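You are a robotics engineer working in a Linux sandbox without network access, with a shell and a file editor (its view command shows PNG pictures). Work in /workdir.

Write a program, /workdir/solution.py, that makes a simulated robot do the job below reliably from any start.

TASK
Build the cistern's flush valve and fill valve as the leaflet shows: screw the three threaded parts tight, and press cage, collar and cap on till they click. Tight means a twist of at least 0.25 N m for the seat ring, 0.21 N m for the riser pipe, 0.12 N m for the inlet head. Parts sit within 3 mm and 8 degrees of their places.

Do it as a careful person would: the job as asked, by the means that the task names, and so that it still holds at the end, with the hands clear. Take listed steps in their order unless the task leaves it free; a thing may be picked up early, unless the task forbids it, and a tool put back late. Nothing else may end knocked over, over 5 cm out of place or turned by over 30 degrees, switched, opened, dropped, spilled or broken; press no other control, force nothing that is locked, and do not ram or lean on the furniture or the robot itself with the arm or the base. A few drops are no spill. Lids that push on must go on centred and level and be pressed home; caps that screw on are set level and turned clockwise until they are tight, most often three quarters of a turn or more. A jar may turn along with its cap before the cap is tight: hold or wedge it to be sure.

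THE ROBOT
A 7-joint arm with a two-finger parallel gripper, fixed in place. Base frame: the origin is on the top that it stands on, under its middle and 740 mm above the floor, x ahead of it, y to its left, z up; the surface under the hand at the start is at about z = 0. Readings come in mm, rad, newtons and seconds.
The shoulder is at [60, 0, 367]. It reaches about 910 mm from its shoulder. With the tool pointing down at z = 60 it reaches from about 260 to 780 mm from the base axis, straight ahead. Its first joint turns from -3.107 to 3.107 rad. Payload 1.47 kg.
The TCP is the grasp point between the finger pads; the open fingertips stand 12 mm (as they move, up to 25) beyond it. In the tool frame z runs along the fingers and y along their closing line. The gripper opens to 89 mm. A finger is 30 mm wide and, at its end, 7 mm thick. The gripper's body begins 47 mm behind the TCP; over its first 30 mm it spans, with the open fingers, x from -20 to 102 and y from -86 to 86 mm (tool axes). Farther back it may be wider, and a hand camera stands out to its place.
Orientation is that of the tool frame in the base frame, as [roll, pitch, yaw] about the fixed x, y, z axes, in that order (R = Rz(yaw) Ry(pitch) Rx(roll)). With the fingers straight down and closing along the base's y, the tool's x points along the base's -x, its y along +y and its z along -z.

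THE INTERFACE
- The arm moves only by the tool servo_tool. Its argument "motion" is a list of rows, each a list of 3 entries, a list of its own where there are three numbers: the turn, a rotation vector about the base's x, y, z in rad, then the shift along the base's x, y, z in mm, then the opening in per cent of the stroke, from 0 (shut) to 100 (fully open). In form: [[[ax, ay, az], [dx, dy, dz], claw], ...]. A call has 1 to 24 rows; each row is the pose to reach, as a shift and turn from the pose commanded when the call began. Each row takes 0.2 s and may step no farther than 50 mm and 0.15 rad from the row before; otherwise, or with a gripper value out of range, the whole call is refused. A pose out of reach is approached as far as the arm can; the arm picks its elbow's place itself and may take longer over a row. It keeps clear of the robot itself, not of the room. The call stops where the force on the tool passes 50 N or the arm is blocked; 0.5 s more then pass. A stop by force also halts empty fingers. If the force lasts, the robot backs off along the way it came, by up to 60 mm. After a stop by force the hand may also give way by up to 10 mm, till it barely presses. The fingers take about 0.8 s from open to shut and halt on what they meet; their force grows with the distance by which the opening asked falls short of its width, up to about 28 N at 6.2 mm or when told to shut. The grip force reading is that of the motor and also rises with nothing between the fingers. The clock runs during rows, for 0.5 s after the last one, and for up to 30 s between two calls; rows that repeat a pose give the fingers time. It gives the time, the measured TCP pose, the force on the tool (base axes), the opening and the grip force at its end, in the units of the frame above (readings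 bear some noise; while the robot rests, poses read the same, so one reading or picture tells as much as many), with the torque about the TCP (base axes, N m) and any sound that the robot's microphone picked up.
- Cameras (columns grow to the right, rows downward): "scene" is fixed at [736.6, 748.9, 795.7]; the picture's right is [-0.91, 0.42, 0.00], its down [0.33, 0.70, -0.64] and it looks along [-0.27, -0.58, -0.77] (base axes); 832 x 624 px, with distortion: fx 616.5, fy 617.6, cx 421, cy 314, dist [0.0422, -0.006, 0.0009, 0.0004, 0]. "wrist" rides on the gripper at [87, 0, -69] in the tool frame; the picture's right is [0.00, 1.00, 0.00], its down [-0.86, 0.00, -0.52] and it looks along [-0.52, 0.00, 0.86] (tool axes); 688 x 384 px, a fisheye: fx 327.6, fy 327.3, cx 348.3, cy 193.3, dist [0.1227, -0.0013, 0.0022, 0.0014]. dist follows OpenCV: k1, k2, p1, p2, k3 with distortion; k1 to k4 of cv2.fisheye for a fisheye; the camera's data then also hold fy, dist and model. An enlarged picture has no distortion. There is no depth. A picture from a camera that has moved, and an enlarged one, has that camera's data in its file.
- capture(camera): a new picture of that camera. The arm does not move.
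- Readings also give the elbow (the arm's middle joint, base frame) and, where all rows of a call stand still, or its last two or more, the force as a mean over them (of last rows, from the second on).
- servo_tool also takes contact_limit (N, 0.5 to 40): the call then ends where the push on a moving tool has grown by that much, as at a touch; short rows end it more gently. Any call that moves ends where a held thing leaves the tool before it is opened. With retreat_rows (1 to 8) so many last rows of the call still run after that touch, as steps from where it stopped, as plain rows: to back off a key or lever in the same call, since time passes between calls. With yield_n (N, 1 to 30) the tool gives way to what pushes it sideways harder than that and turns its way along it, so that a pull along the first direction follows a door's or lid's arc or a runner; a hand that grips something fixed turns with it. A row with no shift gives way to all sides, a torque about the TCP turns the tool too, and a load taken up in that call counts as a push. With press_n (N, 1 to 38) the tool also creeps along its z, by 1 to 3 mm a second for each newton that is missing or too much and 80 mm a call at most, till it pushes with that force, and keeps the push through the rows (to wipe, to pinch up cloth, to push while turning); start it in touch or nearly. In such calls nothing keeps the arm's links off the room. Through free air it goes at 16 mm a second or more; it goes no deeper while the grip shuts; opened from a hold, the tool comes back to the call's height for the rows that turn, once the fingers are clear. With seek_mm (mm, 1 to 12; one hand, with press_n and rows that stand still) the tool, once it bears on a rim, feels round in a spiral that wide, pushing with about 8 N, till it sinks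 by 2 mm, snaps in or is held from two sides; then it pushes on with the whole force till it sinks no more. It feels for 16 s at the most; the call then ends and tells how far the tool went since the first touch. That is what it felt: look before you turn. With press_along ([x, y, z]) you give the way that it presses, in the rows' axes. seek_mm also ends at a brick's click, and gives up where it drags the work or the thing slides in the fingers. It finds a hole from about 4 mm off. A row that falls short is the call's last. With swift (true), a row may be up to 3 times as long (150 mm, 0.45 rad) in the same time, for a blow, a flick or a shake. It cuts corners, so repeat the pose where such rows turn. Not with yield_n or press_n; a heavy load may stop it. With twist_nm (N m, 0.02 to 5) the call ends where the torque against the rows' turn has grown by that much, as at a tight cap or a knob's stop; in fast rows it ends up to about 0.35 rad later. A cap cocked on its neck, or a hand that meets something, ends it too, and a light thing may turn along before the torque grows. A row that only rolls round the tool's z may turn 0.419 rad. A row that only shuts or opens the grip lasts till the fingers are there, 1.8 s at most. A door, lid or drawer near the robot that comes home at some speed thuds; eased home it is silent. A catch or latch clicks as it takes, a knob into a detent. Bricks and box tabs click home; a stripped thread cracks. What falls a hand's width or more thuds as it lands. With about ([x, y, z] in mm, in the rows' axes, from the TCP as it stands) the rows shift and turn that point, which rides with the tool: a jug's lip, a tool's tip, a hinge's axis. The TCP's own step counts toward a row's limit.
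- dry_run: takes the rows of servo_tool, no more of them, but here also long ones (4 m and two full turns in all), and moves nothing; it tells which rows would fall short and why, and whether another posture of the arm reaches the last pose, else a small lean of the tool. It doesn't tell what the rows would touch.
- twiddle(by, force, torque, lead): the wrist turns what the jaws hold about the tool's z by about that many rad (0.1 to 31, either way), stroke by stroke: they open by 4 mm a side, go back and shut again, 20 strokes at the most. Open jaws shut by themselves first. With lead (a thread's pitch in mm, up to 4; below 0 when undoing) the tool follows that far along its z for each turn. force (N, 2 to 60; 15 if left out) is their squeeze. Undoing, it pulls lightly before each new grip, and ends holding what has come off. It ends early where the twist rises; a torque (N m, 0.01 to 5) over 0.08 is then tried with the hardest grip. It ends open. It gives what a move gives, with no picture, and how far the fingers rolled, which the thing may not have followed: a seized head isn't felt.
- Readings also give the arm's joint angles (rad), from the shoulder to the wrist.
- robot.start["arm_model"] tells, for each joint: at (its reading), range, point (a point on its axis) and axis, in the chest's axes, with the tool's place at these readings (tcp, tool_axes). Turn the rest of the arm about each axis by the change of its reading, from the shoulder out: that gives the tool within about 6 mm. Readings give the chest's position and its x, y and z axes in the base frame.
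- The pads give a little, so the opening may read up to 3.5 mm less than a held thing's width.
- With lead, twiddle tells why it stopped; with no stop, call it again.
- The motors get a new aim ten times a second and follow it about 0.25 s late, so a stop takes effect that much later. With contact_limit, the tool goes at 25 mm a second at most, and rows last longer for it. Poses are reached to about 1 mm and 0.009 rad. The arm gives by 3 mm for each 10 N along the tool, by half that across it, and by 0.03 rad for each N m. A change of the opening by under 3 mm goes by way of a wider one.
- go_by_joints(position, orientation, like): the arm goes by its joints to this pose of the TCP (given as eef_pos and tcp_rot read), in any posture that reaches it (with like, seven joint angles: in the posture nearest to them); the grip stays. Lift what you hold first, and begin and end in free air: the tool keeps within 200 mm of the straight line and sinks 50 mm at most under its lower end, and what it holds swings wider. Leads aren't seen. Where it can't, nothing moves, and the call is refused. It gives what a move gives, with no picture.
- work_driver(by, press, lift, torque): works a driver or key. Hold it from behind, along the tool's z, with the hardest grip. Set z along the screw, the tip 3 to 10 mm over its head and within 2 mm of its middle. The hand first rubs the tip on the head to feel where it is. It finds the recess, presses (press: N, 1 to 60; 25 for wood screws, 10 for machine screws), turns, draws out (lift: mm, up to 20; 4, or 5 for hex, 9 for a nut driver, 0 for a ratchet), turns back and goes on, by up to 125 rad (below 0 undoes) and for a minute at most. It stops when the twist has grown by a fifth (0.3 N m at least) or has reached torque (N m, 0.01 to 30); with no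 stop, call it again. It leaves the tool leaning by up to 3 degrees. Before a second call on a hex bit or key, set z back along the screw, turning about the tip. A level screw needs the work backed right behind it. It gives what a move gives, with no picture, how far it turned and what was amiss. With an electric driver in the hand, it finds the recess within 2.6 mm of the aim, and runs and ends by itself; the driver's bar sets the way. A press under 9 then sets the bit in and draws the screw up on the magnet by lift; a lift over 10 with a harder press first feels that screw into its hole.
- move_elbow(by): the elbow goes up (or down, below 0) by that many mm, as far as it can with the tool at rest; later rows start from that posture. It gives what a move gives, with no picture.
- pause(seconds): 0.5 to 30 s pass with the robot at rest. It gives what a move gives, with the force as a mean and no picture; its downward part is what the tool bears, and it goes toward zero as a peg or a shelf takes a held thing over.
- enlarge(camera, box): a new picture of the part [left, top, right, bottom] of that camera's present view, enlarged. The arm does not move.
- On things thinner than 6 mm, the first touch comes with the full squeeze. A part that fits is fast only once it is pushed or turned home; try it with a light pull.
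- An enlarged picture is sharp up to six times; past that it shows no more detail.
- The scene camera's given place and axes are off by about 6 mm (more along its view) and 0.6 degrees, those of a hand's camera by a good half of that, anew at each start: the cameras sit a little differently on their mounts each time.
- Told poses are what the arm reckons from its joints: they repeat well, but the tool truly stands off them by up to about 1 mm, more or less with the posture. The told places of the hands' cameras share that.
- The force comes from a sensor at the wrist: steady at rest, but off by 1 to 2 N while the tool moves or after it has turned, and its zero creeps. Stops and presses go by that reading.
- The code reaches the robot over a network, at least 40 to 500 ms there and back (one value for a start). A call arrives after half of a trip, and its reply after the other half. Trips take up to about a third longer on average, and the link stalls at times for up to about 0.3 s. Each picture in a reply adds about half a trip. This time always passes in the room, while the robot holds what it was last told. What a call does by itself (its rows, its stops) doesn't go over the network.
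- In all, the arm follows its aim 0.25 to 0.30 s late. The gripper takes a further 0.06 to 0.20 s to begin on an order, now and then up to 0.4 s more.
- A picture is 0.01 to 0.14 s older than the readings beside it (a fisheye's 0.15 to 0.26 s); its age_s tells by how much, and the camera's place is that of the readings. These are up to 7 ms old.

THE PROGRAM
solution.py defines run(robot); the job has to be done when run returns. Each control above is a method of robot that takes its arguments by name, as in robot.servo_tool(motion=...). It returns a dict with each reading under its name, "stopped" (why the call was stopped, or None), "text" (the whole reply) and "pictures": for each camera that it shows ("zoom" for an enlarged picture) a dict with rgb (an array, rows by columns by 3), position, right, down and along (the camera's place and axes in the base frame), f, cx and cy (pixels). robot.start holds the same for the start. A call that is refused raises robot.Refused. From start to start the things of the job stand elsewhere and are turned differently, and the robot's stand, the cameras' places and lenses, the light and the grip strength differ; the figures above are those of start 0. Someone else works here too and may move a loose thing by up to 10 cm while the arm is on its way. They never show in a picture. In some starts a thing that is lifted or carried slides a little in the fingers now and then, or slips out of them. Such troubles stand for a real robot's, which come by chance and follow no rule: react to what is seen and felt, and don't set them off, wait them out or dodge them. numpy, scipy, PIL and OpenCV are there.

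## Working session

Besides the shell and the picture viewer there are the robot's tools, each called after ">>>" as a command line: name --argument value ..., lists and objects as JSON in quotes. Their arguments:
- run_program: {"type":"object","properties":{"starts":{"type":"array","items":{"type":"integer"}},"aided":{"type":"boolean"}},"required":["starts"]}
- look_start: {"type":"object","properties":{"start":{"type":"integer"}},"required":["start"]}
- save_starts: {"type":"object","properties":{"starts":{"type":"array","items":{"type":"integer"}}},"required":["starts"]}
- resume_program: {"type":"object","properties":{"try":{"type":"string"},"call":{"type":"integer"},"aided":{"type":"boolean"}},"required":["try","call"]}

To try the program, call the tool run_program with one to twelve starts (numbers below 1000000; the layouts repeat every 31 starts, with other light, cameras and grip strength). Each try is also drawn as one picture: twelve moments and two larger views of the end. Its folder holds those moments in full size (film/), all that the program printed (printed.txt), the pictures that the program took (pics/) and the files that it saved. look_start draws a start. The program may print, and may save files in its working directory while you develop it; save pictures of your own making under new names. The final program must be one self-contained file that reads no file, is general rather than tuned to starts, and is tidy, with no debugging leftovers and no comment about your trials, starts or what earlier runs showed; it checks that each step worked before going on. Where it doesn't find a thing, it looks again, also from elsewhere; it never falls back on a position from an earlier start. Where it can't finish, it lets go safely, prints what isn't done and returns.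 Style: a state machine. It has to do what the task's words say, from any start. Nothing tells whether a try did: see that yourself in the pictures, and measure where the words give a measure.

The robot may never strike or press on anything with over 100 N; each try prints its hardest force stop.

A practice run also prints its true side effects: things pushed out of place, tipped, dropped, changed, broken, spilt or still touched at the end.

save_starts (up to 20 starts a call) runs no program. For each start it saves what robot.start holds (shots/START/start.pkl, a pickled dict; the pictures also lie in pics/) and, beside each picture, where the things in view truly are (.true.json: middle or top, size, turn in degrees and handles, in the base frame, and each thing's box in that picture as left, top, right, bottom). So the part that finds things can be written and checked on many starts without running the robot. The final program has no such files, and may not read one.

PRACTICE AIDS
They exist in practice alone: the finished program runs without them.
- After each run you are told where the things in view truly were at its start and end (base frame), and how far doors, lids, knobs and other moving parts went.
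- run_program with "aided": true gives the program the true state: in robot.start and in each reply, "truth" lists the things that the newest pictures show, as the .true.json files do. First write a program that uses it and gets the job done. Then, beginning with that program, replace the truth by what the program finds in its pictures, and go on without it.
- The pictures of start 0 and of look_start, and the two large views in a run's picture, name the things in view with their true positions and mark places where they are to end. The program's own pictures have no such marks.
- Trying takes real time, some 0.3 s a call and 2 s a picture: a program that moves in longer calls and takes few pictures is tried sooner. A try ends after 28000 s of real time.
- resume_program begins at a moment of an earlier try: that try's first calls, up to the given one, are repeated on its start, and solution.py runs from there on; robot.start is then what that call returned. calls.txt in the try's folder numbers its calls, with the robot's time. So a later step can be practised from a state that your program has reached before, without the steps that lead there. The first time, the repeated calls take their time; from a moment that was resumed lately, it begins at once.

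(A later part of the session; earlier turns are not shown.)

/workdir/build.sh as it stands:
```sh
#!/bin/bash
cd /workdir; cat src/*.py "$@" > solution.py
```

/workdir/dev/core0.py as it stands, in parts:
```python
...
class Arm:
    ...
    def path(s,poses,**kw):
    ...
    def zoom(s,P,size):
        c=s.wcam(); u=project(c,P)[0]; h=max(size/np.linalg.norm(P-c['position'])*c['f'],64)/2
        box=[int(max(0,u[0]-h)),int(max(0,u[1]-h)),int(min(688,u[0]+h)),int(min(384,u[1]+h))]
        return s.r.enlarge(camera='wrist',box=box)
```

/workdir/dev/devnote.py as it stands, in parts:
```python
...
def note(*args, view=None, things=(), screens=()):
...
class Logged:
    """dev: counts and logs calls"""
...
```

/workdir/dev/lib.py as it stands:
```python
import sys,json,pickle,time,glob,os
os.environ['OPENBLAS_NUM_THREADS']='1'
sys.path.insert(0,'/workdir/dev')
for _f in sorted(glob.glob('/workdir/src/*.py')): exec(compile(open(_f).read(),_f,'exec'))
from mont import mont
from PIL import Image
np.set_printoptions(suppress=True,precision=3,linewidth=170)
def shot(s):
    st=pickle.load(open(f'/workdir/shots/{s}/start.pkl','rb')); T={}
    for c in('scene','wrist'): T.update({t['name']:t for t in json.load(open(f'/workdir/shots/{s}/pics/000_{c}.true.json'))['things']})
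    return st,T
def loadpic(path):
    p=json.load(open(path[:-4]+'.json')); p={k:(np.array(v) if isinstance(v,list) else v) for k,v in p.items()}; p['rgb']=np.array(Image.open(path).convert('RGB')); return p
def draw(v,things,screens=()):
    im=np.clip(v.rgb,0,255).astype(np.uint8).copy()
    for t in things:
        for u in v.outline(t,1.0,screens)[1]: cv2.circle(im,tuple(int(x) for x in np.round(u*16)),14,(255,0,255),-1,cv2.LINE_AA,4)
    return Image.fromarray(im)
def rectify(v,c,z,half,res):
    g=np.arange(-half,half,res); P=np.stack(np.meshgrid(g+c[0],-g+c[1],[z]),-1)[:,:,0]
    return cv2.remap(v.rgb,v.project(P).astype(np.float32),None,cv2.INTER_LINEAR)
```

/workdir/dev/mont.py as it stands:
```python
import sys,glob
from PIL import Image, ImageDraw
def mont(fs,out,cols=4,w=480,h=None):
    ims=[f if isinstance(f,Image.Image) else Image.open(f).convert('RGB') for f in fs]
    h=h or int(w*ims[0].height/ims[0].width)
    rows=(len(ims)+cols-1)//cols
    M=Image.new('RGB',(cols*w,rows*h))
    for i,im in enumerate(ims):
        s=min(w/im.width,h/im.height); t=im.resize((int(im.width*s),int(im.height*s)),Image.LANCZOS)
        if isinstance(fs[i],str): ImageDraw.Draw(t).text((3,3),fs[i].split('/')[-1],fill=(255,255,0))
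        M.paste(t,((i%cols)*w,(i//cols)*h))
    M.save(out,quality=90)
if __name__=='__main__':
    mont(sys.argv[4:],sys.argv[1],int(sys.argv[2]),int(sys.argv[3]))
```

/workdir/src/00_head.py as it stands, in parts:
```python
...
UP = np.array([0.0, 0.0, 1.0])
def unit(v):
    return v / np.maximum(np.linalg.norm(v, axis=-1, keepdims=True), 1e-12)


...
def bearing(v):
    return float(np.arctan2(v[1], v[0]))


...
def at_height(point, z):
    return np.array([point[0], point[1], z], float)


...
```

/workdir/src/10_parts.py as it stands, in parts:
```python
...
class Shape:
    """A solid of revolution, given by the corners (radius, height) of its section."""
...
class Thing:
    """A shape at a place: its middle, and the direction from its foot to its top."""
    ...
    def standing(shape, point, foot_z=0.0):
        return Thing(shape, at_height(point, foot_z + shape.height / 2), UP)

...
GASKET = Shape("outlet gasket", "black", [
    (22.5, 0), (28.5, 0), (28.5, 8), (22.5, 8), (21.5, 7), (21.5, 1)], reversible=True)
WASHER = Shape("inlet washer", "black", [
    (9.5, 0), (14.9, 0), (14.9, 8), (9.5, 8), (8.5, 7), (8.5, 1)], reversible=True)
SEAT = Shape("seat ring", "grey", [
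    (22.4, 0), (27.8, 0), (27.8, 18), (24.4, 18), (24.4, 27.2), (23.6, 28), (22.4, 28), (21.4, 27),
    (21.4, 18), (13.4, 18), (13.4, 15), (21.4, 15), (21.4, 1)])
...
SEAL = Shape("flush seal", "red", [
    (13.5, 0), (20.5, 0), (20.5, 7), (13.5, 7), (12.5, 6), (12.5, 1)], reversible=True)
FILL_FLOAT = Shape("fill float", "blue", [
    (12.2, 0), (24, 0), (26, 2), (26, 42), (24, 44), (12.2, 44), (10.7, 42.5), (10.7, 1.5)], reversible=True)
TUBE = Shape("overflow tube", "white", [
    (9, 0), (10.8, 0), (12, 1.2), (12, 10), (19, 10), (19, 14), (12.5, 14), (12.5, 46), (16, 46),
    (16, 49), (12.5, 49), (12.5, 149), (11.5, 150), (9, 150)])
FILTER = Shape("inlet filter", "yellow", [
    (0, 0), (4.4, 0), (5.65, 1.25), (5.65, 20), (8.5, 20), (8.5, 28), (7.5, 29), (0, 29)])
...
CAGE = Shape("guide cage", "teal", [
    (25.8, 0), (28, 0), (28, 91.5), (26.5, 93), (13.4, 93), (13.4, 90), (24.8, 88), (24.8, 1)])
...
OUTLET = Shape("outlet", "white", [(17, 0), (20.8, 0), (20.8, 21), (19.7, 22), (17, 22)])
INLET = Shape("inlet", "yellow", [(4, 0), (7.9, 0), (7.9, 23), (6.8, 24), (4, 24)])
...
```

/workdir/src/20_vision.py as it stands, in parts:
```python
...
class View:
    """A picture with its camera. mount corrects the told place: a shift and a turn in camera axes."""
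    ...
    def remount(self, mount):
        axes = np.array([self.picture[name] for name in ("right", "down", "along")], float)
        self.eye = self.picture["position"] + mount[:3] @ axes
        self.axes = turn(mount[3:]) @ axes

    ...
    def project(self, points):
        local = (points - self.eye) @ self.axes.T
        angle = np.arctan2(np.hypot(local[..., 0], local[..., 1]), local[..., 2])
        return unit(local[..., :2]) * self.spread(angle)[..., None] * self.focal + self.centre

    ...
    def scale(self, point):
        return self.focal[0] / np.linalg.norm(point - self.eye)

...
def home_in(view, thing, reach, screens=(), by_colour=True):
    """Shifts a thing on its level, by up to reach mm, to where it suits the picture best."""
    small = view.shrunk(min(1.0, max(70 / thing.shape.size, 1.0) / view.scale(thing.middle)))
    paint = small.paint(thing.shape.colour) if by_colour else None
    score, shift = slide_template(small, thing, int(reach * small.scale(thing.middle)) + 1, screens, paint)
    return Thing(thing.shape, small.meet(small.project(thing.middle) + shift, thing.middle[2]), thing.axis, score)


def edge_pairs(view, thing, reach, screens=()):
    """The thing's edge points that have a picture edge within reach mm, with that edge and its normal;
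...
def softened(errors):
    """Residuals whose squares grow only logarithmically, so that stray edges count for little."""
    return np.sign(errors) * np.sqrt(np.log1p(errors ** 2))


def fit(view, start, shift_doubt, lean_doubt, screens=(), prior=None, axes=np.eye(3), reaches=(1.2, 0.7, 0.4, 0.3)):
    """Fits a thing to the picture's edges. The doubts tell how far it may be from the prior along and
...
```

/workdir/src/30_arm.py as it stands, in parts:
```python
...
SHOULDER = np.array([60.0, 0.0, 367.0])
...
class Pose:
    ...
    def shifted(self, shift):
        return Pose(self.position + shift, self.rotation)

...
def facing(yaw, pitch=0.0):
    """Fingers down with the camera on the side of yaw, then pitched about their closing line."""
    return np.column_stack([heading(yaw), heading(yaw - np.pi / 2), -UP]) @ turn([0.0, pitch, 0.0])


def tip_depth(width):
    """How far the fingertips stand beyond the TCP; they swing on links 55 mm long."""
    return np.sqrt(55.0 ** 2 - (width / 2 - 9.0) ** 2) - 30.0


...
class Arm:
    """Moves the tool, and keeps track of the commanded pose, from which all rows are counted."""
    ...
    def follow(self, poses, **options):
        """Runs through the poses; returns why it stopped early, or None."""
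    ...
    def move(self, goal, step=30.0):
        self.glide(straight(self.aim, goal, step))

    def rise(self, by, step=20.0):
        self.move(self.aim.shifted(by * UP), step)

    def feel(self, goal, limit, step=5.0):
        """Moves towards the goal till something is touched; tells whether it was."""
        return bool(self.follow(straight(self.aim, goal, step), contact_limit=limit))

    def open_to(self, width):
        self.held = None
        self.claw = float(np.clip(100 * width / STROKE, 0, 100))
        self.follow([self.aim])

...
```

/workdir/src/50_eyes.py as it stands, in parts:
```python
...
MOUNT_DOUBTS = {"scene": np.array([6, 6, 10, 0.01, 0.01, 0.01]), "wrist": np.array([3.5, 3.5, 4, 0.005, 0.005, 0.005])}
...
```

```bash
cd /workdir && cat runs/017_start30/printed.txt runs/018_start30/printed.txt | sed 's/0,/,/g; s/ False ()//'
```

```text
 760.8 down (355.6, -280.7, 163.30) (-0.4, -0.1, -0.30) (0.04, 0.11, -0.01) 
 761.9 down (355.1, -280.5, 162.20) (-0.1, -0.4, -0.60) (0.06, 0.08, 0.00) 
 762.9 down (355.1, -280.5, 162.20) (-0.2, -0.2, -0.50) (0.03, 0.03, 0.00) 
 764.0 down (355.4, -280.9, 160.70) (-1.0, 0.4, -0.90) (0.08, 0.12, 0.00) 
 765.1 down (355.3, -280.9, 160.70) (-0.9, 0.7, 0.00) (0.06, 0.13, -0.01) 
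 766.2 down (355.2, -281.0, 159.50) (-0.5, 0.0, -0.20) (0.08, 0.08, 0.00) 
 767.2 down (355.1, -281.0, 159.40) (-0.3, 0.0, -0.40) (0.04, 0.07, 0.01) 
 768.3 down (355.1, -280.9, 158.40) (-0.3, 0.1, -0.20) (0.03, 0.07, 0.00) 
 769.4 down (355.0, -280.9, 158.40) (-0.5, -0.1, 0.20) (0.05, 0.01, 0.00) 
 770.5 down (355.1, -281.0, 158.30) (-0.5, 0.2, 2.10) (0.06, 0.06, 0.00) 
 771.6 down (355.0, -280.9, 158.20) (-0.3, 0.1, 2.40) (0.02, 0.04, 0.00) 
 772.6 down (355.0, -280.8, 157.20) (-0.3, 0.2, 3.20) (0.09, 0.15, 0.02) False (heard: snap) 
 772.6 ((355.0, -280.0, 103.00), 0) (chest axes, chest position, clock, eef_pos, elbow, ft_force, grasp_force, heard, joint angles, joints allow a turn about the tool's z of, opening, pictures, stopped, tcp_rot, text, truth, wrist_torque) snap 
 774.3 on (355.1, -280.9, 157.20) (-1.3, 0.9, 1.40) (0.06, 0.1, 0.03) 
 775.3 on (354.9, -280.8, 157.30) (-0.1, -0.1, -2.70) (0.04, 0.08, 0.05) 
 776.4 on (354.9, -280.8, 157.30) (0.1, -0.1, -2.90) (0.07, 0.12, 0.05) 
 777.5 on (355.0, -280.9, 157.30) (-0.9, 0.7, -5.10) (0.06, 0.11, 0.06) 
 778.5 on (354.9, -280.8, 157.30) (0.3, -0.5, -9.40) (0.04, 0.06, 0.06) 
 779.6 on (355.5, -282.0, 161.60) (-2.3, 0.9, -1.00) (0.14, 0.18, 0.00) False (heard: pop) 
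 779.6 ((356.0, -280.0, 107.00), 0) 
 781.2 up (355.8, -281.1, 162.70) (-0.4, -0.2, -0.70) (-0.01, 0.05, 0.01) 
 782.3 up (355.9, -281.1, 165.00) (0.0, -0.1, -0.70) (0.0, 0.06, -0.01) 
 783.4 up (355.7, -281.3, 166.70) (0.0, 0.0, -0.60) (0.0, -0.01, -0.01) 
 784.5 up (355.6, -280.9, 169.00) (-0.1, -0.3, -0.50) (0.05, -0.01, 0.00) 
 785.5 up (355.7, -280.9, 170.50) (0.0, -0.1, -0.70) (0.03, 0.01, 0.00) 
 786.6 down (355.7, -280.9, 170.50) (-0.1, -0.3, -0.60) (0.04, -0.01, -0.01) 
 787.7 down (355.6, -281.2, 169.30) (-0.2, -0.3, -0.90) (0.04, -0.03, -0.01) 
 788.8 down (355.6, -281.1, 169.30) (0.0, -0.2, -0.80) (0.03, 0.0, 0.00) 
 789.8 down (355.6, -281.0, 168.30) (0.0, -0.3, -0.60) (0.04, 0.0, -0.01) 
 790.9 down (355.6, -281.0, 168.40) (-0.1, -0.2, -0.60) (0.02, -0.01, 0.00) 
 792.0 down (355.6, -281.2, 167.00) (-0.1, -0.1, -0.50) (0.02, -0.01, 0.00) 
 793.1 down (355.6, -281.2, 167.10) (-0.1, -0.4, -0.40) (0.05, 0.0, 0.00) 
 794.1 down (355.5, -280.9, 165.60) (-0.1, -0.1, -0.50) (0.01, -0.02, 0.00) 
 795.2 down (355.6, -281.0, 165.80) (0.1, -0.1, -0.60) (0.01, 0.01, 0.00) 
 796.3 down (355.7, -281.1, 164.70) (-0.1, -0.2, -0.50) (0.03, -0.01, 0.00) 
 797.4 down (355.8, -281.2, 164.90) (0.1, -0.1, -0.40) (0.01, 0.03, -0.01) 
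 798.4 down (355.4, -280.9, 163.70) (0.0, -0.1, -0.60) (0.01, -0.01, -0.01) 
 799.5 down (355.4, -280.9, 163.80) (-0.1, 0.0, -0.60) (-0.01, -0.01, 0.00) 
 800.6 down (355.3, -281.0, 162.40) (-0.1, 0.1, -0.80) (-0.02, -0.01, 0.00) 
 801.7 down (355.3, -281.0, 162.50) (0.0, 0.0, -0.50) (0.01, 0.0, 0.00) 
 802.7 down (355.6, -281.1, 161.30) (0.0, 0.0, -0.60) (0.0, 0.0, -0.01) 
 803.8 down (355.6, -281.1, 161.30) (-0.1, 0.1, -0.70) (-0.01, 0.0, 0.00) 
 804.9 down (355.5, -280.8, 160.10) (-0.2, -0.3, -0.50) (0.03, -0.02, 0.00) 
 806.0 down (355.5, -280.7, 160.10) (0.0, -0.2, -0.60) (0.02, 0.01, 0.00) 
 807.0 down (355.4, -280.9, 158.70) (0.1, -0.1, -0.40) (0.01, 0.03, 0.00) 
 808.1 down (355.4, -280.8, 158.70) (0.1, 0.0, -0.40) (0.0, 0.03, -0.01) 
 809.2 down (355.5, -281.0, 158.20) (-0.3, 0.1, 1.20) (-0.02, 0.01, 0.00) 
 810.3 down (355.6, -281.1, 158.20) (-0.5, 0.0, 2.50) (0.02, 0.0, 0.00) 
 811.3 down (355.6, -281.2, 158.30) (-0.2, 0.1, 2.40) (0.01, 0.02, -0.01) 
 811.3 ((356.0, -280.0, 104.00), 0) (chest axes, chest position, clock, eef_pos, elbow, ft_force, grasp_force, joint angles, joints allow a turn about the tool's z of, opening, pictures, stopped, tcp_rot, text, truth, wrist_torque) None 
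 813.1 open (355.4, -281.1, 156.20) (0.0, 0.2, 0.40) (-0.03, -0.01, 0.00) 
 813.1 ((355.0, -280.0, 104.00), 0) 
 843.0 down (356.3, -280.9, 235.60) (-0.1, 0.0, 0.00) (-0.01, -0.02, 0.00) 
 844.1 down (356.4, -280.9, 235.70) (0.0, 0.0, -0.10) (-0.01, 0.0, 0.00) 
 845.2 down (356.4, -280.8, 234.60) (0.1, 0.0, 0.10) (-0.01, 0.01, -0.01) 
 846.2 down (356.4, -280.8, 234.80) (0.0, 0.0, 0.00) (-0.01, -0.01, -0.01) 
 847.3 down (356.6, -280.6, 233.50) (0.0, 0.2, -0.10) (-0.03, 0.0, -0.01) 
 848.4 down (356.6, -280.6, 233.70) (0.0, 0.2, 0.00) (-0.03, 0.0, -0.01) 
 849.5 down (356.4, -280.5, 232.50) (-0.2, 0.1, -0.20) (-0.02, -0.02, 0.00) 
 850.5 down (356.4, -280.5, 232.60) (-0.1, -0.2, -0.40) (0.02, -0.01, 0.00) 
 851.6 down (356.6, -280.8, 231.70) (0.0, 0.3, 0.20) (-0.04, 0.01, 0.00) 
 852.7 down (356.7, -280.8, 231.50) (-0.2, 0.0, 1.70) (0.03, 0.0, 0.00) 
 853.8 down (356.4, -280.5, 230.80) (-0.2, 0.2, 1.60) (0.01, 0.03, -0.01) False (heard: snap) 
 853.8 ((356.0, -280.0, 207.00), 0) (chest axes, chest position, clock, eef_pos, elbow, ft_force, grasp_force, heard, joint angles, joints allow a turn about the tool's z of, opening, pictures, stopped, tcp_rot, text, truth, wrist_torque) snap 
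 855.4 on (356.7, -280.7, 230.60) (-0.7, 0.4, 2.30) (0.02, 0.03, -0.01) 
 856.5 on (356.6, -280.7, 230.60) (-0.3, 0.4, 2.40) (0.0, 0.07, -0.01) 
 857.6 on (356.9, -281.0, 230.60) (-0.8, 0.7, 4.30) (0.03, 0.07, -0.01) 
 858.6 on (356.9, -281.0, 230.60) (-0.8, 0.5, 4.40) (0.05, 0.07, -0.01) 
 859.7 on (357.4, -281.7, 230.60) (-1.0, 0.8, 6.20) (0.04, 0.08, 0.00) False (heard: pop) 
 859.7 ((356.0, -281.0, 207.00), 0) 
 861.3 up (356.9, -281.2, 230.50) (-0.1, 0.0, 2.50) (-0.05, -0.01, -0.01) 
 862.4 up (356.3, -280.7, 231.00) (-0.1, 0.1, -0.60) (-0.02, -0.02, -0.01) 
 863.5 up (356.3, -280.8, 233.20) (0.1, 0.2, -0.70) (-0.04, 0.01, 0.00) 
 864.5 up (356.5, -280.5, 235.10) (0.1, 0.1, -0.60) (-0.01, 0.01, -0.01) 
 865.6 up (356.4, -280.7, 236.80) (0.4, -0.2, -0.80) (0.02, 0.06, -0.01) 
 866.7 down (356.3, -280.7, 236.70) (0.5, -0.1, -0.70) (0.0, 0.07, 0.00) 
 867.8 down (356.3, -280.6, 235.20) (0.1, -0.3, -0.50) (0.04, 0.03, 0.00) 
 868.8 down (356.3, -280.6, 235.40) (-0.1, -0.1, -0.70) (0.01, -0.01, 0.00) 
 869.9 down (356.3, -280.5, 234.10) (0.0, 0.0, -0.80) (0.0, 0.01, -0.01) 
 871.0 down (356.3, -280.6, 234.30) (0.1, -0.1, -0.60) (0.0, 0.02, -0.01) 
 872.1 down (356.4, -280.5, 232.90) (0.2, -0.3, -0.70) (0.04, 0.03, 0.00) 
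 873.1 down (356.4, -280.5, 233.10) (0.3, -0.2, -0.70) (0.02, 0.04, 0.01) 
 874.2 down (356.6, -280.4, 231.60) (0.2, -0.2, -0.70) (0.02, 0.04, 0.00) 
 875.3 down (356.5, -280.4, 231.80) (0.0, -0.2, -0.80) (0.03, 0.01, 0.00) 
 876.4 down (356.6, -280.6, 230.60) (-0.2, -0.2, -0.70) (0.02, -0.03, -0.01) 
 877.4 down (356.5, -280.5, 230.70) (-0.1, -0.1, -0.60) (0.01, -0.01, 0.00) 
 878.5 down (356.9, -280.7, 230.60) (-0.2, 0.1, 1.90) (0.04, 0.02, 0.00) 
 879.6 down (356.7, -280.6, 230.60) (0.3, 0.1, 2.40) (0.0, 0.02, -0.01) 
 880.7 down (356.9, -280.7, 230.60) (-0.1, 0.3, 4.60) (0.05, 0.07, -0.01) 
 881.7 down (356.9, -280.8, 230.60) (-0.2, 0.4, 4.60) (0.04, 0.06, -0.01) 
 882.8 down (357.0, -281.1, 230.50) (-0.6, 0.8, 6.80) (0.04, 0.08, 0.00) 
 883.9 down (357.0, -281.1, 230.50) (-0.7, 0.6, 6.70) (0.06, 0.07, 0.00) 
 885.0 down (357.1, -281.2, 230.50) (-0.7, 0.6, 7.60) (0.09, 0.05, -0.01) 
 886.0 down (357.3, -281.4, 230.50) (-0.9, 0.8, 9.60) (0.08, 0.08, 0.00) 
 886.0 ((357.0, -281.0, 207.00), 0) (chest axes, chest position, clock, eef_pos, elbow, ft_force, grasp_force, joint angles, joints allow a turn about the tool's z of, opening, pictures, stopped, tcp_rot, text, truth, wrist_torque) None 
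 888.8 open (357.3, -281.5, 230.30) (0.2, -0.1, -0.20) (0.0, 0.04, -0.01) 
 888.8 ((356.0, -280.0, 207.00), 0) 
```

```bash
cd /workdir && cat > dev/e9.py <<'E'
def run(robot):
    robot = Logged(robot, 0)
    arm = Arm(robot); _ARM.append(arm); arm.claw = 0
    def tr():
        return [(t['name'], t['centre'], t['yaw'], t['tilt']) for t in robot.capture(camera='scene')['truth'] if t['name'] in ('guide cage', 'overflow collar', 'overflow tube')]
    def show(tag):
        r = arm.reply; note(tag, r['eef_pos'], r['ft_force'], r['wrist_torque'], bool(r['stopped']), r.get('heard'))
        return 'heard' in r
    arm.move(arm.aim.shifted(-11 * UP), 2); show('on')
    out = unit(at_height(arm.aim.position - SHOULDER, 0)); a = arm.aim
    for d in (0.5, 1.0, 1.5, 0, -0.5, -1, -1.5, -2, -2.5, -3, -3.5, -4, -4.5, -5, -5.5, -6, -7, -8):
        arm.follow([a.shifted(d * out)])
        if show(d): break
    note(tr())
    arm.follow([a]); arm.open_to(52); arm.rise(28); arm.open_to(26); note(tr())
    for lim in (2, 3, 4, 6):
        arm.feel(arm.aim.shifted(-22 * UP), lim, 1.5)
        if show(('press', lim)): break
    arm.rise(70); arm.open_to(44); note(tr())
    c = np.array([355.6, -280.3, 149.0]); az = bearing(c - SHOULDER)
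    R = facing(az + 0.7, -0.6); note('tool z', R[:, 2], 'x', R[:, 0])
    p = Pose(c - R @ [0, 0, tip_depth(44)] + 9 * UP, R)
    low = min((R @ [x, 0, tip_depth(44)] for x in (-13, 13)), key=lambda v: v[2])
    p = Pose(c - low, R)
    arm.move(p.shifted(120 * UP)); arm.move(p.shifted(70 * UP)); 
    for lim in (3, 6, 10):
        arm.feel(p.shifted(-10 * UP), lim, 4 if lim == 3 else 1.5)
        if show(('cage press', lim)): break
    note(tr()); robot.capture(camera='wrist')
    arm.rise(5); arm.open_to(72); arm.feel(p.shifted(-14 * UP), 3, 2); show('beside'); arm.open_to(0); show('grip')
    for up in (3, 8):
        arm.feel(arm.aim.shifted(up * UP), 3, 1); show('lift'); note(tr())
        arm.feel(arm.aim.shifted(-(up + 6) * UP), 6, 1)
        if show('push'): break
    arm.open_to(72); show('open'); note(tr())
E
./build.sh dev/devnote.py dev/e9.py; python3 - <<'E'
import sys; sys.path.insert(0,'/workdir/dev')
from lib import *
print(facing(0,-0.6), facing(0,0.6))
E
```

```text
[[ 0.825  0.    -0.565]
 [ 0.    -1.     0.   ]
 [-0.565  0.    -0.825]] [[ 0.825  0.     0.565]
 [ 0.    -1.     0.   ]
 [ 0.565  0.    -0.825]]
```

>>> resume_program --try "016_start30" --call 358 --aided true

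```text
start 30: the program ran to its end; ended at 899 s after 42 calls; force stops 0; side effects: none; picture: runs/019_start30/film.png
truly, at the start (base frame, mm): outlet gasket middle [558.0, -406.0, 4.0], turned 97.0 degrees; flush seal middle [505.0, -109.0, 4.0], turned -149.0 degrees; overflow tube middle [188.0, -142.0, 75.0], turned -8.0 degrees; flush float middle [679.0, -306.0, 13.0], turned -130.0 degrees; inlet washer middle [381.0, -131.0, 4.0], turned -106.0 degrees; fill float middle [118.0, -205.0, 22.0], turned -91.0 degrees; inlet filter middle [292.0, -436.0, 15.0], turned -34.0 degrees; diaphragm middle [-177.0, -441.0, 8.0], turned -121.0 degrees; seat ring middle [286.0, -160.0, 14.0], turned 150.0 degrees; guide cage middle [605.0, -75.0, 47.0], turned 26.0 degrees; overflow collar middle [471.0, -233.0, 14.0], turned -104.0 degrees; riser pipe middle [-24.0, -343.0, 81.0], turned -165.0 degrees; inlet head middle [207.0, -389.0, 19.0], turned 159.0 degrees; head cap middle [48.0, -472.0, 11.0], turned 173.0 degrees; leaflet middle [322.0, -620.0, 133.0], turned 176.0 degrees; peg block middle [-24.0, -343.0, 20.0], turned -165.0 degrees
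truly, at the end (base frame, mm): outlet gasket middle [355.0, -281.0, 34.0], turned 93.0 degrees; flush seal middle [355.0, -279.0, 59.0], turned -179.0 degrees; overflow tube middle [355.0, -279.0, 128.0], turned -5.0 degrees; inlet washer middle [241.0, -280.0, 34.0], turned -140.0 degrees; fill float middle [240.0, -279.0, 116.0], turned -77.0 degrees; diaphragm middle [240.0, -281.0, 194.0], turned -61.0 degrees; seat ring middle [355.0, -280.0, 52.0], turned 141.0 degrees; guide cage middle [355.0, -280.0, 103.0], turned -10.0 degrees; overflow collar middle [355.0, -279.0, 207.0], turned -120.0 degrees; riser pipe middle [240.0, -280.0, 105.0], turned 4.0 degrees; inlet head middle [240.0, -280.0, 176.0], turned -85.0 degrees; head cap middle [48.0, -472.0, 11.0], turned 173.0 degrees; leaflet middle [322.0, -620.0, 133.0], turned 176.0 degrees; peg block middle [-23.0, -342.0, 20.0], turned -165.0 degrees
 -0.30) (-0.01, -0.01, 0.00) False None 
 854.2 -3.50 (354.30, -278.60, 232.50) (-0.10, 0.00, -0.20) (-0.02, -0.02, 0.00) False None 
 855.2 -4 (353.80, -278.20, 232.60) (1.00, -0.80, -0.10) (-0.03, -0.02, -0.01) False None 
 856.3 -4.50 (353.70, -278.10, 232.60) (1.00, -0.90, 0.10) (-0.05, -0.04, -0.01) False None 
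 857.4 -5 (352.70, -277.50, 232.40) (0.20, -0.40, 0.00) (0.02, 0.00, 0.00) False pop 
 857.4 ((overflow tube, (354.00, -279.00, 128.00), -4.00, 2), (guide cage, (355.00, -280.00, 103.00), -10.00, 1), (overflow collar, (352.00, -277.00, 209.00), -118.00, 1)) 
 863.1 ((overflow tube, (355.00, -280.00, 128.00), -4.00, 0), (guide cage, (355.00, -280.00, 102.00), -10.00, 0), (overflow collar, (355.00, -280.00, 208.00), -119.00, 0)) 
 866.9 (press, 2) (356.20, -281.20, 246.00) (0.10, 0.20, 0.10) (-0.02, 0.01, 0.00) True snap 
 870.1 ((overflow tube, (355.00, -280.00, 128.00), -4.00, 0), (guide cage, (355.00, -280.00, 102.00), -10.00, 0), (overflow collar, (355.00, -280.00, 207.00), -119.00, 0)) 
 870.1 tool z [-0.564 0.033 -0.825] x [0.824 -0.049 -0.565] 
 879.1 (cage press, 3) (358.60, -280.20, 177.00) (0.10, 0.60, 1.10) (-0.01, 0.02, 0.01) True snap 
 879.1 ((overflow tube, (355.00, -280.00, 128.00), -4.00, 0), (guide cage, (355.00, -280.00, 103.00), -10.00, 0), (overflow collar, (355.00, -280.00, 207.00), -119.00, 0)) 
 884.6 beside (358.00, -280.40, 175.80) (0.30, 0.00, 0.80) (0.00, 0.01, 0.01) True None 
 886.3 grip (358.90, -281.10, 177.70) (-0.20, 0.10, 4.60) (-0.14, -0.02, 0.03) False None 
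 888.0 lift (358.60, -280.50, 178.20) (0.80, -0.20, 1.10) (-0.04, -0.03, 0.02) False None 
 888.0 ((overflow tube, (355.00, -279.00, 128.00), -5.00, 1), (guide cage, (355.00, -280.00, 103.00), -10.00, 0), (overflow collar, (355.00, -281.00, 207.00), -119.00, 1)) 
 890.5 push (358.60, -280.50, 178.20) (0.00, 0.10, 0.50) (-0.03, 0.03, 0.01) True None 
 893.1 lift (357.40, -280.60, 185.50) (-0.20, 0.50, -0.60) (-0.04, 0.00, 0.03) False None 
 893.1 ((overflow tube, (354.00, -279.00, 136.00), -5.00, 1), (guide cage, (355.00, -280.00, 103.00), -10.00, 0), (overflow collar, (354.00, -281.00, 215.00), -119.00, 1)) 
 897.0 push (358.20, -280.70, 178.00) (-0.40, 0.50, 0.60) (-0.05, 0.00, 0.02) True None 
 898.7 open (358.20, -280.60, 177.90) (-0.30, 0.20, -0.10) (-0.03, -0.02, 0.02) False None 
 898.7 ((overflow tube, (355.00, -279.00, 128.00), -5.00, 0), (guide cage, (355.00, -280.00, 103.00), -10.00, 0), (overflow collar, (355.00, -279.00, 207.00), -120.00, 0))
```

```bash
cd /workdir && cat runs/019_start30/printed.txt | sed 's/0,/,/g; s/ False None//'
```

```text
 842.4 on (356.4, -280.5, 232.70) (0.2, 0.0, -0.30) (0.0, 0.03, -0.01) 
 843.4 0.50 (356.3, -280.5, 232.70) (0.1, 0.1, -0.10) (-0.02, 0.02, 0.00) 
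 844.5 1.00 (357.1, -281.3, 232.60) (-0.2, 0.3, 0.00) (-0.02, 0.0, 0.00) 
 845.6 1.50 (357.1, -281.4, 232.70) (0.0, 0.2, 0.00) (-0.01, 0.02, 0.00) 
 846.7 0 (356.5, -280.7, 232.70) (-0.2, 0.4, 0.00) (-0.06, -0.02, -0.01) 
 847.7 -0.50 (356.4, -280.7, 232.50) (0.0, 0.4, -0.10) (-0.06, 0.0, 0.00) 
 848.8 -1 (355.8, -280.0, 232.60) (-0.1, -0.1, -0.40) (0.01, -0.02, -0.01) 
 849.9 -1.50 (355.8, -280.0, 232.50) (-0.1, 0.1, -0.40) (-0.03, -0.03, 0.00) 
 851.0 -2 (355.0, -279.2, 232.60) (0.0, -0.2, -0.50) (0.01, -0.01, 0.00) 
 852.0 -2.50 (355.0, -279.2, 232.60) (0.0, 0.2, -0.40) (-0.05, -0.01, -0.01) 
 853.1 -3 (354.2, -278.6, 232.50) (0.0, 0.0, -0.30) (-0.01, -0.01, 0.00) 
 854.2 -3.50 (354.3, -278.6, 232.50) (-0.1, 0.0, -0.20) (-0.02, -0.02, 0.00) 
 855.2 -4 (353.8, -278.2, 232.60) (1.0, -0.8, -0.10) (-0.03, -0.02, -0.01) 
 856.3 -4.50 (353.7, -278.1, 232.60) (1.0, -0.9, 0.10) (-0.05, -0.04, -0.01) 
 857.4 -5 (352.7, -277.5, 232.40) (0.2, -0.4, 0.00) (0.02, 0.0, 0.00) False pop 
 857.4 ((overflow tube, (354.0, -279.0, 128.00), -4.0, 2), (guide cage, (355.0, -280.0, 103.00), -10.0, 1), (overflow collar, (352.0, -277.0, 209.00), -118.0, 1)) 
 863.1 ((overflow tube, (355.0, -280.0, 128.00), -4.0, 0), (guide cage, (355.0, -280.0, 102.00), -10.0, 0), (overflow collar, (355.0, -280.0, 208.00), -119.0, 0)) 
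 866.9 (press, 2) (356.2, -281.2, 246.00) (0.1, 0.2, 0.10) (-0.02, 0.01, 0.00) True snap 
 870.1 ((overflow tube, (355.0, -280.0, 128.00), -4.0, 0), (guide cage, (355.0, -280.0, 102.00), -10.0, 0), (overflow collar, (355.0, -280.0, 207.00), -119.0, 0)) 
 870.1 tool z [-0.564 0.033 -0.825] x [0.824 -0.049 -0.565] 
 879.1 (cage press, 3) (358.6, -280.2, 177.00) (0.1, 0.6, 1.10) (-0.01, 0.02, 0.01) True snap 
 879.1 ((overflow tube, (355.0, -280.0, 128.00), -4.0, 0), (guide cage, (355.0, -280.0, 103.00), -10.0, 0), (overflow collar, (355.0, -280.0, 207.00), -119.0, 0)) 
 884.6 beside (358.0, -280.4, 175.80) (0.3, 0.0, 0.80) (0.0, 0.01, 0.01) True None 
 886.3 grip (358.9, -281.1, 177.70) (-0.2, 0.1, 4.60) (-0.14, -0.02, 0.03) 
 888.0 lift (358.6, -280.5, 178.20) (0.8, -0.2, 1.10) (-0.04, -0.03, 0.02) 
 888.0 ((overflow tube, (355.0, -279.0, 128.00), -5.0, 1), (guide cage, (355.0, -280.0, 103.00), -10.0, 0), (overflow collar, (355.0, -281.0, 207.00), -119.0, 1)) 
 890.5 push (358.6, -280.5, 178.20) (0.0, 0.1, 0.50) (-0.03, 0.03, 0.01) True None 
 893.1 lift (357.4, -280.6, 185.50) (-0.2, 0.5, -0.60) (-0.04, 0.0, 0.03) 
 893.1 ((overflow tube, (354.0, -279.0, 136.00), -5.0, 1), (guide cage, (355.0, -280.0, 103.00), -10.0, 0), (overflow collar, (354.0, -281.0, 215.00), -119.0, 1)) 
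 897.0 push (358.2, -280.7, 178.00) (-0.4, 0.5, 0.60) (-0.05, 0.0, 0.02) True None 
 898.7 open (358.2, -280.6, 177.90) (-0.3, 0.2, -0.10) (-0.03, -0.02, 0.02) 
 898.7 ((overflow tube, (355.0, -279.0, 128.00), -5.0, 0), (guide cage, (355.0, -280.0, 103.00), -10.0, 0), (overflow collar, (355.0, -279.0, 207.00), -120.0, 0)) 
```

```bash
cd /workdir
ls runs/010_start30/pics | head -30 | tr '\n' ' '; cat dev/m4.py | head -80; python3 dev/mont.py v/m.jpg 4 400 runs/010_start30/n00{3,4,5,6,7,8,9}.jpg runs/010_start30/n010.jpg
```

```text
000_scene.json 000_scene.png 000_wrist.json 000_wrist.png 001_scene.json 001_scene.png 002_zoom.json 002_zoom.png 003_zoom.json 003_zoom.png 007_wrist.json 007_wrist.png 008_zoom.json 008_zoom.png 009_zoom.json 009_zoom.png 013_zoom.json 013_zoom.png 014_zoom.json 014_zoom.png 018_zoom.json 018_zoom.png 019_zoom.json 019_zoom.png 023_zoom.json 023_zoom.png 024_zoom.json 024_zoom.png 028_scene.json 028_scene.png from meas import *
from PIL import Image
from mont import mont
log,T=pickle.load(open('../runs/006_start30/views.pkl','rb'))
log2,_=pickle.load(open('../runs/007_start30/views.pkl','rb'))
fix=np.load('fix30.npy')
PR={'outlet gasket':[(22.5,0),(28.5,0),(28.5,8),(22.5,8),(21.5,7),(21.5,1)],
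'flush seal':[(13.5,0),(19.7,0),(20.5,.8),(20.5,7),(13.5,7),(12.5,6),(12.5,1)],
'inlet washer':[(9.5,0),(15,0),(15,8),(9.5,8),(8.5,7),(8.5,1)],
'flush float':[(14.3,0),(19.4,0),(20.5,1),(20.5,25),(19.4,26),(14.3,26),(13.1,24.8),(13.1,1.2)],
'fill float':[(12.2,0),(24,0),(26,2),(26,42),(24,44),(12.2,44),(10.6,42.5),(10.6,1.5)],
'inlet filter':[(0,0),(4.3,0),(5.8,1.5),(5.8,20),(7.7,20),(8.5,20.8),(8.5,28),(7.5,29),(0,29)],
'diaphragm':[(0,0),(12.7,0),(13.5,.8),(13.5,4.5),(6,4.5),(6,15),(5,16),(0,16)],
'seat ring':[(21.5,0),(27,0),(28,1),(28,18),(24.4,18),(24.4,27),(23.5,28),(22,28),(21.2,27.1),(21.2,18.1),(13.5,18.1),(12.8,17.3),(12.8,15.5),(20.6,15.5),(20.6,1.1)],
'guide cage':[(25.8,0),(28,0),(28,91.5),(26.5,93),(13.4,93),(13.4,90),(24.8,88),(24.8,1)],
'overflow collar':[(13.7,0),(16,0),(16,12),(19,12),(20,13),(20,28),(17,28),(17,16),(9.3,16),(9.3,11),(12.8,11),(12.8,1)],
'inlet head':[(11.5,0),(19,0),(19,28),(17,28),(17,36.1),(16.2,37),(15.1,37),(14.3,36.2),(14.3,28.1),(4,28.1),(4,25),(10.4,25),(10.4,1.1)],
'head cap':[(18.2,0),(20.5,0),(20.5,19),(18.5,21),(0,21),(0,17),(17.3,17),(17.3,1)],
'riser pipe':[(9.2,0),(15,0),(15,20),(10,21),(10,54.5),(14.9,54.5),(14.9,58),(10,58),(10,133),(9,134),(7.3,134),(6.3,133.1),(6.3,18),(8.2,18),(8.2,1)],
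'overflow tube':[(9.5,0),(11,0),(12,1),(12,10),(19,10),(19,14),(12.5,14),(12.5,44),(16,44),(16,47),(12.5,47),(12.5,149),(11.5,150),(9.5,150)],
'flush stub':[(17,0),(20.5,0),(20.5,21),(19.5,22),(17,22)],
'fill stub':[(4,0),(7.8,0),(7.8,23),(6.8,24),(4,24)]}
def outline(prof,C):
    p=np.array(prof,float); N=len(p)
    i=np.repeat(np.arange(N),len(TH)); th=np.tile(TH,N); w=np.zeros(len(i)); limb=np.zeros(len(i),bool)
    rho,ph=np.hypot(*C[:2]),np.arctan2(C[1],C[0])
    for k in range(N):
        a,b=p[k],p[(k+1)%N]
        if b[1]-a[1]>2.5 and abs(b[0]-a[0])<.01 and rho>a[0]:
            m=int((b[1]-a[1])/1.); 
            for sg in(-1,1):
                i=np.r_[i,[k]*m]; w=np.r_[w,(np.arange(m)+.5)/m]; th=np.r_[th,[ph+sg*np.arccos(a[0]/rho)]*m]; limb=np.r_[limb,[True]*m]
    P=pts(p,i,w,th); ok=visible(raster(prof),P,C)&(p[i,0]>0)
    Tg=np.where(limb[:,None],[0,0,1.],np.stack([-np.sin(th),np.cos(th),0*th],1))
    return i[ok],w[ok],th[ok],Tg[ok]
def pts(p,i,w,th):
    q=p[i]*(1-w[:,None])+p[(i+1)%len(p)]*w[:,None]; return np.stack([q[:,0]*np.cos(th),q[:,0]*np.sin(th),q[:,1]],1)
def search2(v,prof,o,F,rad,step):
    i,w,th,Tg=outline(prof,(v.C-o)@F); P=pts(np.array(prof,float),i,w,th); u,n=uvn(v,P@F.T+o,Tg@F.T)
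    g=np.arange(-rad,rad+1,step); S=np.stack(np.meshgrid(g,g),-1).reshape(-1,2)
    sc=np.concatenate([np.minimum(v.grad(u[None,::2]+S[k:k+3000,None],n[None,::2]),.04).mean(1) for k in range(0,len(S),3000)]); d=S[sc.argmax()]
    m=P.mean(0)@F.T+o; J=np.stack([v.proj(m+e)-v.proj(m) for e in v.R[:2]],1)
    return np.linalg.solve(J,d)@v.R[:2]
ims=[]
for name in sys.argv[1:] or PR:
    prof=np.array(PR[name],float); H=prof[:,1].max()
    rs=sorted(set(prof[:,0])-{0}); zs=sorted(set(prof[:,1])-{0})
    def mk(x):
        dr=dict(zip(rs,x[:len(rs)])); dz=dict(zip(zs,x[len(rs):])); return np.array([(r+dr.get(r,0),z+dz.get(z,0)) for r,z in prof])
    V=[]
    for n,pic,p,R in log:
        if n==name:
            o=np.array(T[n]['centre']); o[2]=T[n].get('foot_top_z',[30])[0]; V.append([View(pic,fix),o,np.eye(3),.5,.004,1])
    for n,pic,p,R,loc in log2:
        if n in(name,name+' hand'):
            F=R*[1,-1,-1]; hand=n!=name; V.append([View(pic,fix*hand),p+R@loc-F[:,2]*H/2,F,1. if hand else 6,.015,0])
    K=len(rs)+len(zs); x=np.zeros(K+3+5*len(V))
    for k,(v,o,F,*_) in enumerate(V): x[K+3+5*k:K+6+5*k]=search2(v,prof,o,F,200 if 'stub' in name or V[k][3]>2 else 30,2)
    def pose(x,k):
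        y=x[K+3+5*k:K+8+5*k]; F=V[k][2]@Rot.from_rotvec([y[3],y[4],0]).as_matrix(); return V[k][1]+y[:3]+(V[k][2][:,2]-F[:,2])*H/2,F
    for it,wmm in enumerate((2,1.5,1,.7,.5,.4,.3,.3)):
        M=[]; p=mk(x[:K])
        for k,(v,*_) in enumerate(V):
            o,F=pose(x,k); i,w,th,Tg=outline(p,(v.C-o)@F); u,n=uvn(v,pts(p,i,w,th)@F.T+o,Tg@F.T); sc=v.f/np.linalg.norm(v.C-o-F[:,2]*H/2)
            d,ok,b=match(v,u,n,max(2.5,wmm*sc)); M.append((i[ok],w[ok],th[ok],(u+d[:,None]*n)[ok],n[ok],sc,u))
        def res(x):
            p=mk(x[:K]); r=[x[:K]/(.03 if it<2 else .5),x[K:K+3]/([20,20,20] if 'stub' in name else [1,1,.4])]
            for k,(i,w,th,u,n,sc,_) in enumerate(M):
                o,F=pose(x,k); e=((V[k][0].proj(pts(p,i,w,th)@F.T+o)-u)*n).sum(1)/sc/.15; r.append(np.sign(e)*np.sqrt(np.log1p(e*e)))
                y=x[K+3+5*k:K+8+5*k]; r+=[(y[:3]-x[K:K+3]*V[k][5])/V[k][3],y[3:]/V[k][4]]
            return np.concatenate(r)
        s=least_squares(res,x,x_scale='jac',max_nfev=15); x=s.x
    cnt=np.bincount(np.concatenate([m[0] for m in M]),minlength=len(prof))
    print(name,' '.join(f'({r:.2f},{z:.2f}|{c})' for (r,z),c in zip(mk(x[:K]),cnt)),'at',(V[0][1]+x[K:K+3]).round(2))
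    for k in ([0,len(V)-2] if name in('riser pipe','overflow tube','flush stub','fill stub') else []):
        im=V[k][0].rgb.copy()
        for u in M[k][6]: cv2.circle(im,tuple(np.round(u*16).astype(int)),16,(255,0,255),-1,cv2.LINE_AA,4)
        ims.append(Image.fromarray(im))
if ims: mont(ims,'../v/m.jpg',4,450,450)
```

View /workdir/v/m.jpg

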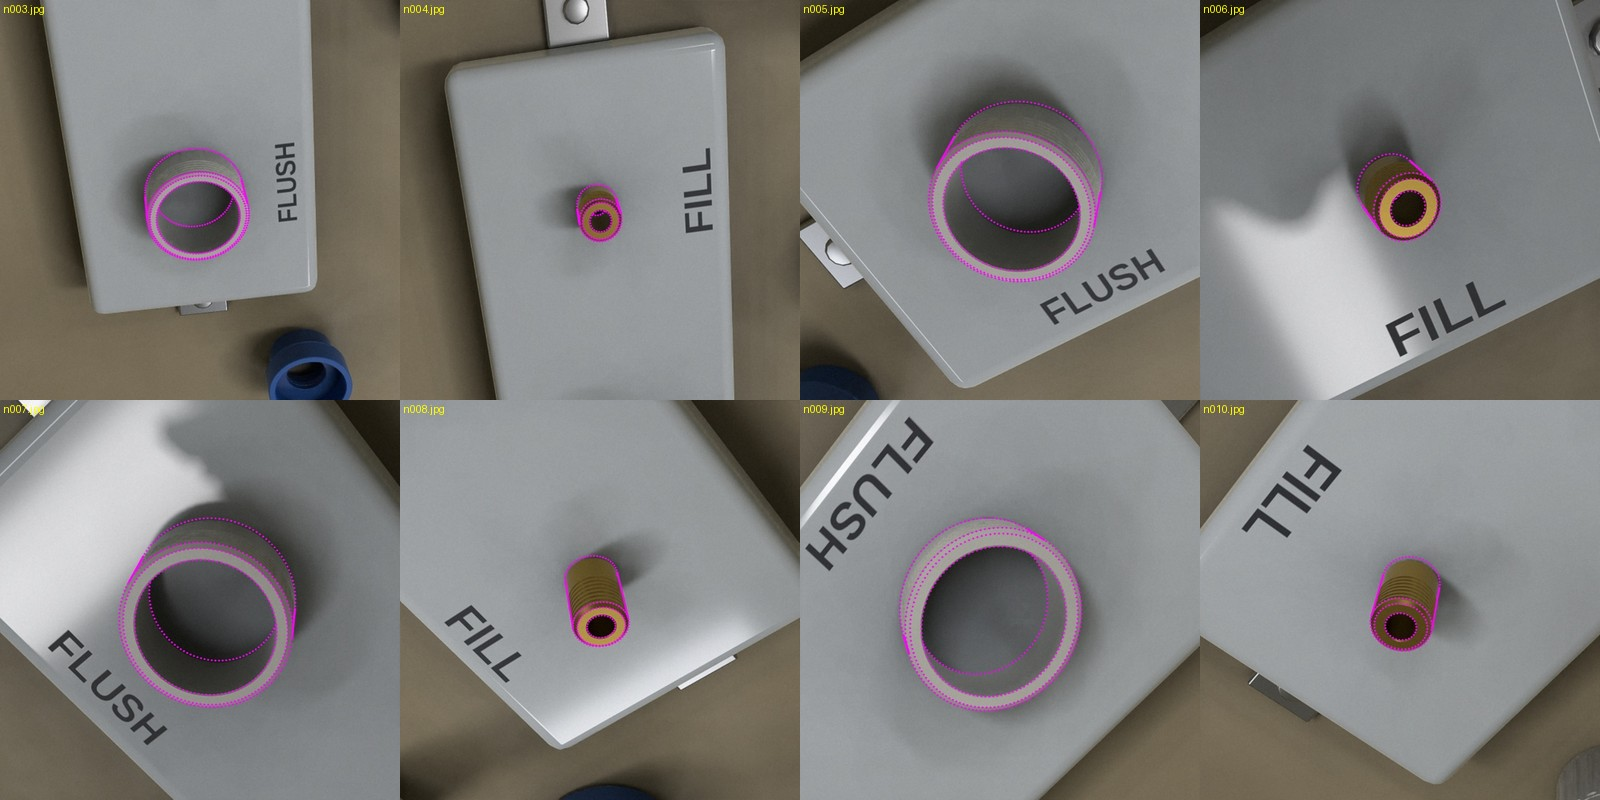

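```bash
cd /workdir && cat > dev/m5.py <<'E'
from lib import *
fix=np.array([-2.66,1.02,-1.83,0.00046,0.0033,0.0011])
st,T=shot(30)
V=[]
for run in ('009','010'):
    z=sorted(glob.glob(f'../runs/{run}_start30/pics/*zoom.png'))[2:10]
    for k,f in enumerate(z): V.append((View(loadpic(f),fix),k%2))
shapes=[OUTLET,INLET]; pos=[[355.84,-280.25,30],[240.56,-280.11,30]]
z=sorted(glob.glob(f'../runs/010_start30/pics/*zoom.png'))
for n,s in ((28,GASKET),(32,WASHER),(36,SEAT),(44,SEAL),(48,FILL_FLOAT),(56,FILTER),(52,TUBE)):
    v=View(loadpic(z[n-1]),fix); t=fit(v,home_in(v,Thing.standing(s,T[s.name]['centre']),8,(),False),3.,.002)
    V.append((v,len(shapes))); shapes.append(s); pos.append([*t.middle[:2],0]); print(s.name,t.foot,t.quality)
for n,k in((30,0),(34,1)): V.append((View(loadpic(z[n-1]),fix),k))
pos=np.array(pos,float)
def prof(x,k):
    if k>1: return shapes[k].section
    ri,ro,rc,zc,h=(np.array([[17,20.8,19.7,21,22],[4,7.9,6.8,23,24]])+x[6:16].reshape(2,5))[k]
    return np.array([(ri,0),(ro,0),(ro,zc),(rc,h),(ri,h)])
x=np.zeros(17+2*len(shapes)+3*len(V)); x[:6]=fix
def foot(x,k,i): return pos[k]+[*x[17+2*k:19+2*k],x[16]*(k<2)]+x[17+2*len(shapes)+3*i:][:3]
for reach in (1.2,.8,.5,.4,.3,.3):
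    M=[]
    for i,(v,k) in enumerate(V):
        v.remount(x[:6]); p=prof(x,k); f=foot(x,k,i); t=Thing.standing(Shape('s','white',p),f,f[2])
        P,E,N,q=edge_pairs(v,t,reach); L=P-f; r=np.hypot(*L[:,:2].T)
        idx=np.argmin(np.abs(r[:,None]-p[:,0])*50+np.abs(L[:,2:]-p[:,1]),1); M.append((idx,L[:,:2]/r[:,None],L[:,2]-p[idx,1],E,N,v.scale(f),q))
    def res(x):
        r=[x[:6]/MOUNT_DOUBTS['wrist'],x[6:16]/.5,x[16:17]/.5,x[17+2*len(shapes):]/.25]
        for i,((v,k),(idx,d,dz,E,N,sc,_)) in enumerate(zip(V,M)):
            v.remount(x[:6]); p=prof(x,k); P=np.column_stack([d*p[idx,:1],p[idx,1]+dz])+foot(x,k,i)
            r.append(softened(((v.project(P)-E)*N).sum(1)/sc/.15))
        return np.concatenate(r)
    x=least_squares(res,x,x_scale='jac',max_nfev=12).x
    print(x[:3],x[3:6]*1000,x[16],prof(x,0).ravel(),prof(x,1).ravel())
print(pos[:2,:2]+x[17:21].reshape(2,2),np.array([m[-1] for m in M])); print(x[17+2*len(shapes):].reshape(-1,3))
E
cd dev && python3 m5.py
```

```text
outlet gasket [ 560.132 -405.465    1.724] 0.888235294117647
inlet washer [ 381.67  -130.578    1.393] 0.8590163934426229
seat ring [ 287.405 -159.235    2.125] 0.737785016286645
flush seal [ 505.773 -108.845    1.854] 0.8594771241830066
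fill float [ 118.305 -205.588    1.507] 0.9146005509641874
inlet filter [ 293.065 -436.879    1.511] 0.9104477611940298
overflow tube [ 189.454 -142.844    2.42 ] 0.7885802469135802
[-2.833  1.685 -0.645] [-2.704  2.522  2.648] 0.9337749289009787 [16.954  0.    20.71   0.    20.71  19.727 19.687 20.691 16.954 20.691] [ 4.165  0.     7.84   0.     7.84  21.325  6.734 22.758  4.165 22.758]
[-2.891  1.741 -0.411] [-3.174  2.315  2.745] 0.955235669974344 [16.937  0.    20.692  0.    20.692 19.691 19.669 20.635 16.937 20.635] [ 4.169  0.     7.861  0.     7.861 20.993  6.727 22.508  4.169 22.508]
[-2.869  1.761 -0.413] [-3.327  2.388  2.747] 0.919440889341502 [16.937  0.    20.696  0.    20.696 19.687 19.671 20.625 16.937 20.625] [ 4.181  0.     7.871  0.     7.871 20.935  6.726 22.507  4.181 22.507]
[-2.897  1.627 -0.413] [-2.808  2.272  2.828] 0.9705961405025644 [16.934  0.    20.694  0.    20.694 19.658 19.667 20.578 16.934 20.578] [ 4.184  0.     7.869  0.     7.869 20.901  6.725 22.48   4.184 22.48 ]
[-2.946  1.481 -0.433] [-2.313  2.115  2.761] 0.9584647699028322 [16.937  0.    20.697  0.    20.697 19.641 19.669 20.549 16.937 20.549] [ 4.192  0.     7.873  0.     7.873 20.868  6.727 22.466  4.192 22.466]
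[-2.963  1.44  -0.431] [-2.188  2.063  2.715] 0.9495047090614479 [16.937  0.    20.697  0.    20.697 19.635 19.67  20.54  16.937 20.54 ] [ 4.193  0.     7.873  0.     7.873 20.857  6.726 22.457  4.193 22.457]
[[ 355.631 -280.036]
 [ 240.698 -280.13 ]] [0.772 0.837 0.848 0.895 0.865 0.794 0.852 0.786 0.761 0.85  0.834 0.895 0.9   0.81  0.822 0.772 0.909 0.889 0.295 0.908 0.906 0.91  0.525 0.689 0.943]
[[-0.095 -0.014 -0.048]
 [ 0.068  0.054 -0.231]
 [-0.113  0.046  0.038]
 [-0.06   0.052  0.105]
 [ 0.227  0.016  0.087]
 [ 0.12   0.11   0.002]
 [ 0.036 -0.074 -0.067]
 [ 0.045 -0.163  0.27 ]
 [-0.323 -0.034 -0.181]
 [-0.147  0.067 -0.306]
 [ 0.202  0.018 -0.112]
 [ 0.183  0.086 -0.063]
 [-0.009  0.002  0.028]
 [-0.152  0.067  0.132]
 [-0.119 -0.171 -0.005]
 [-0.089 -0.255  0.328]
 [-0.    -0.     0.396]
 [ 0.     0.     0.168]
 [ 0.     0.    -0.682]
 [ 0.    -0.     0.561]
 [ 0.     0.     0.29 ]
 [ 0.    -0.     0.166]
 [ 0.     0.    -1.145]
 [ 0.192  0.209 -0.056]
 [ 0.032 -0.019  0.316]]
```

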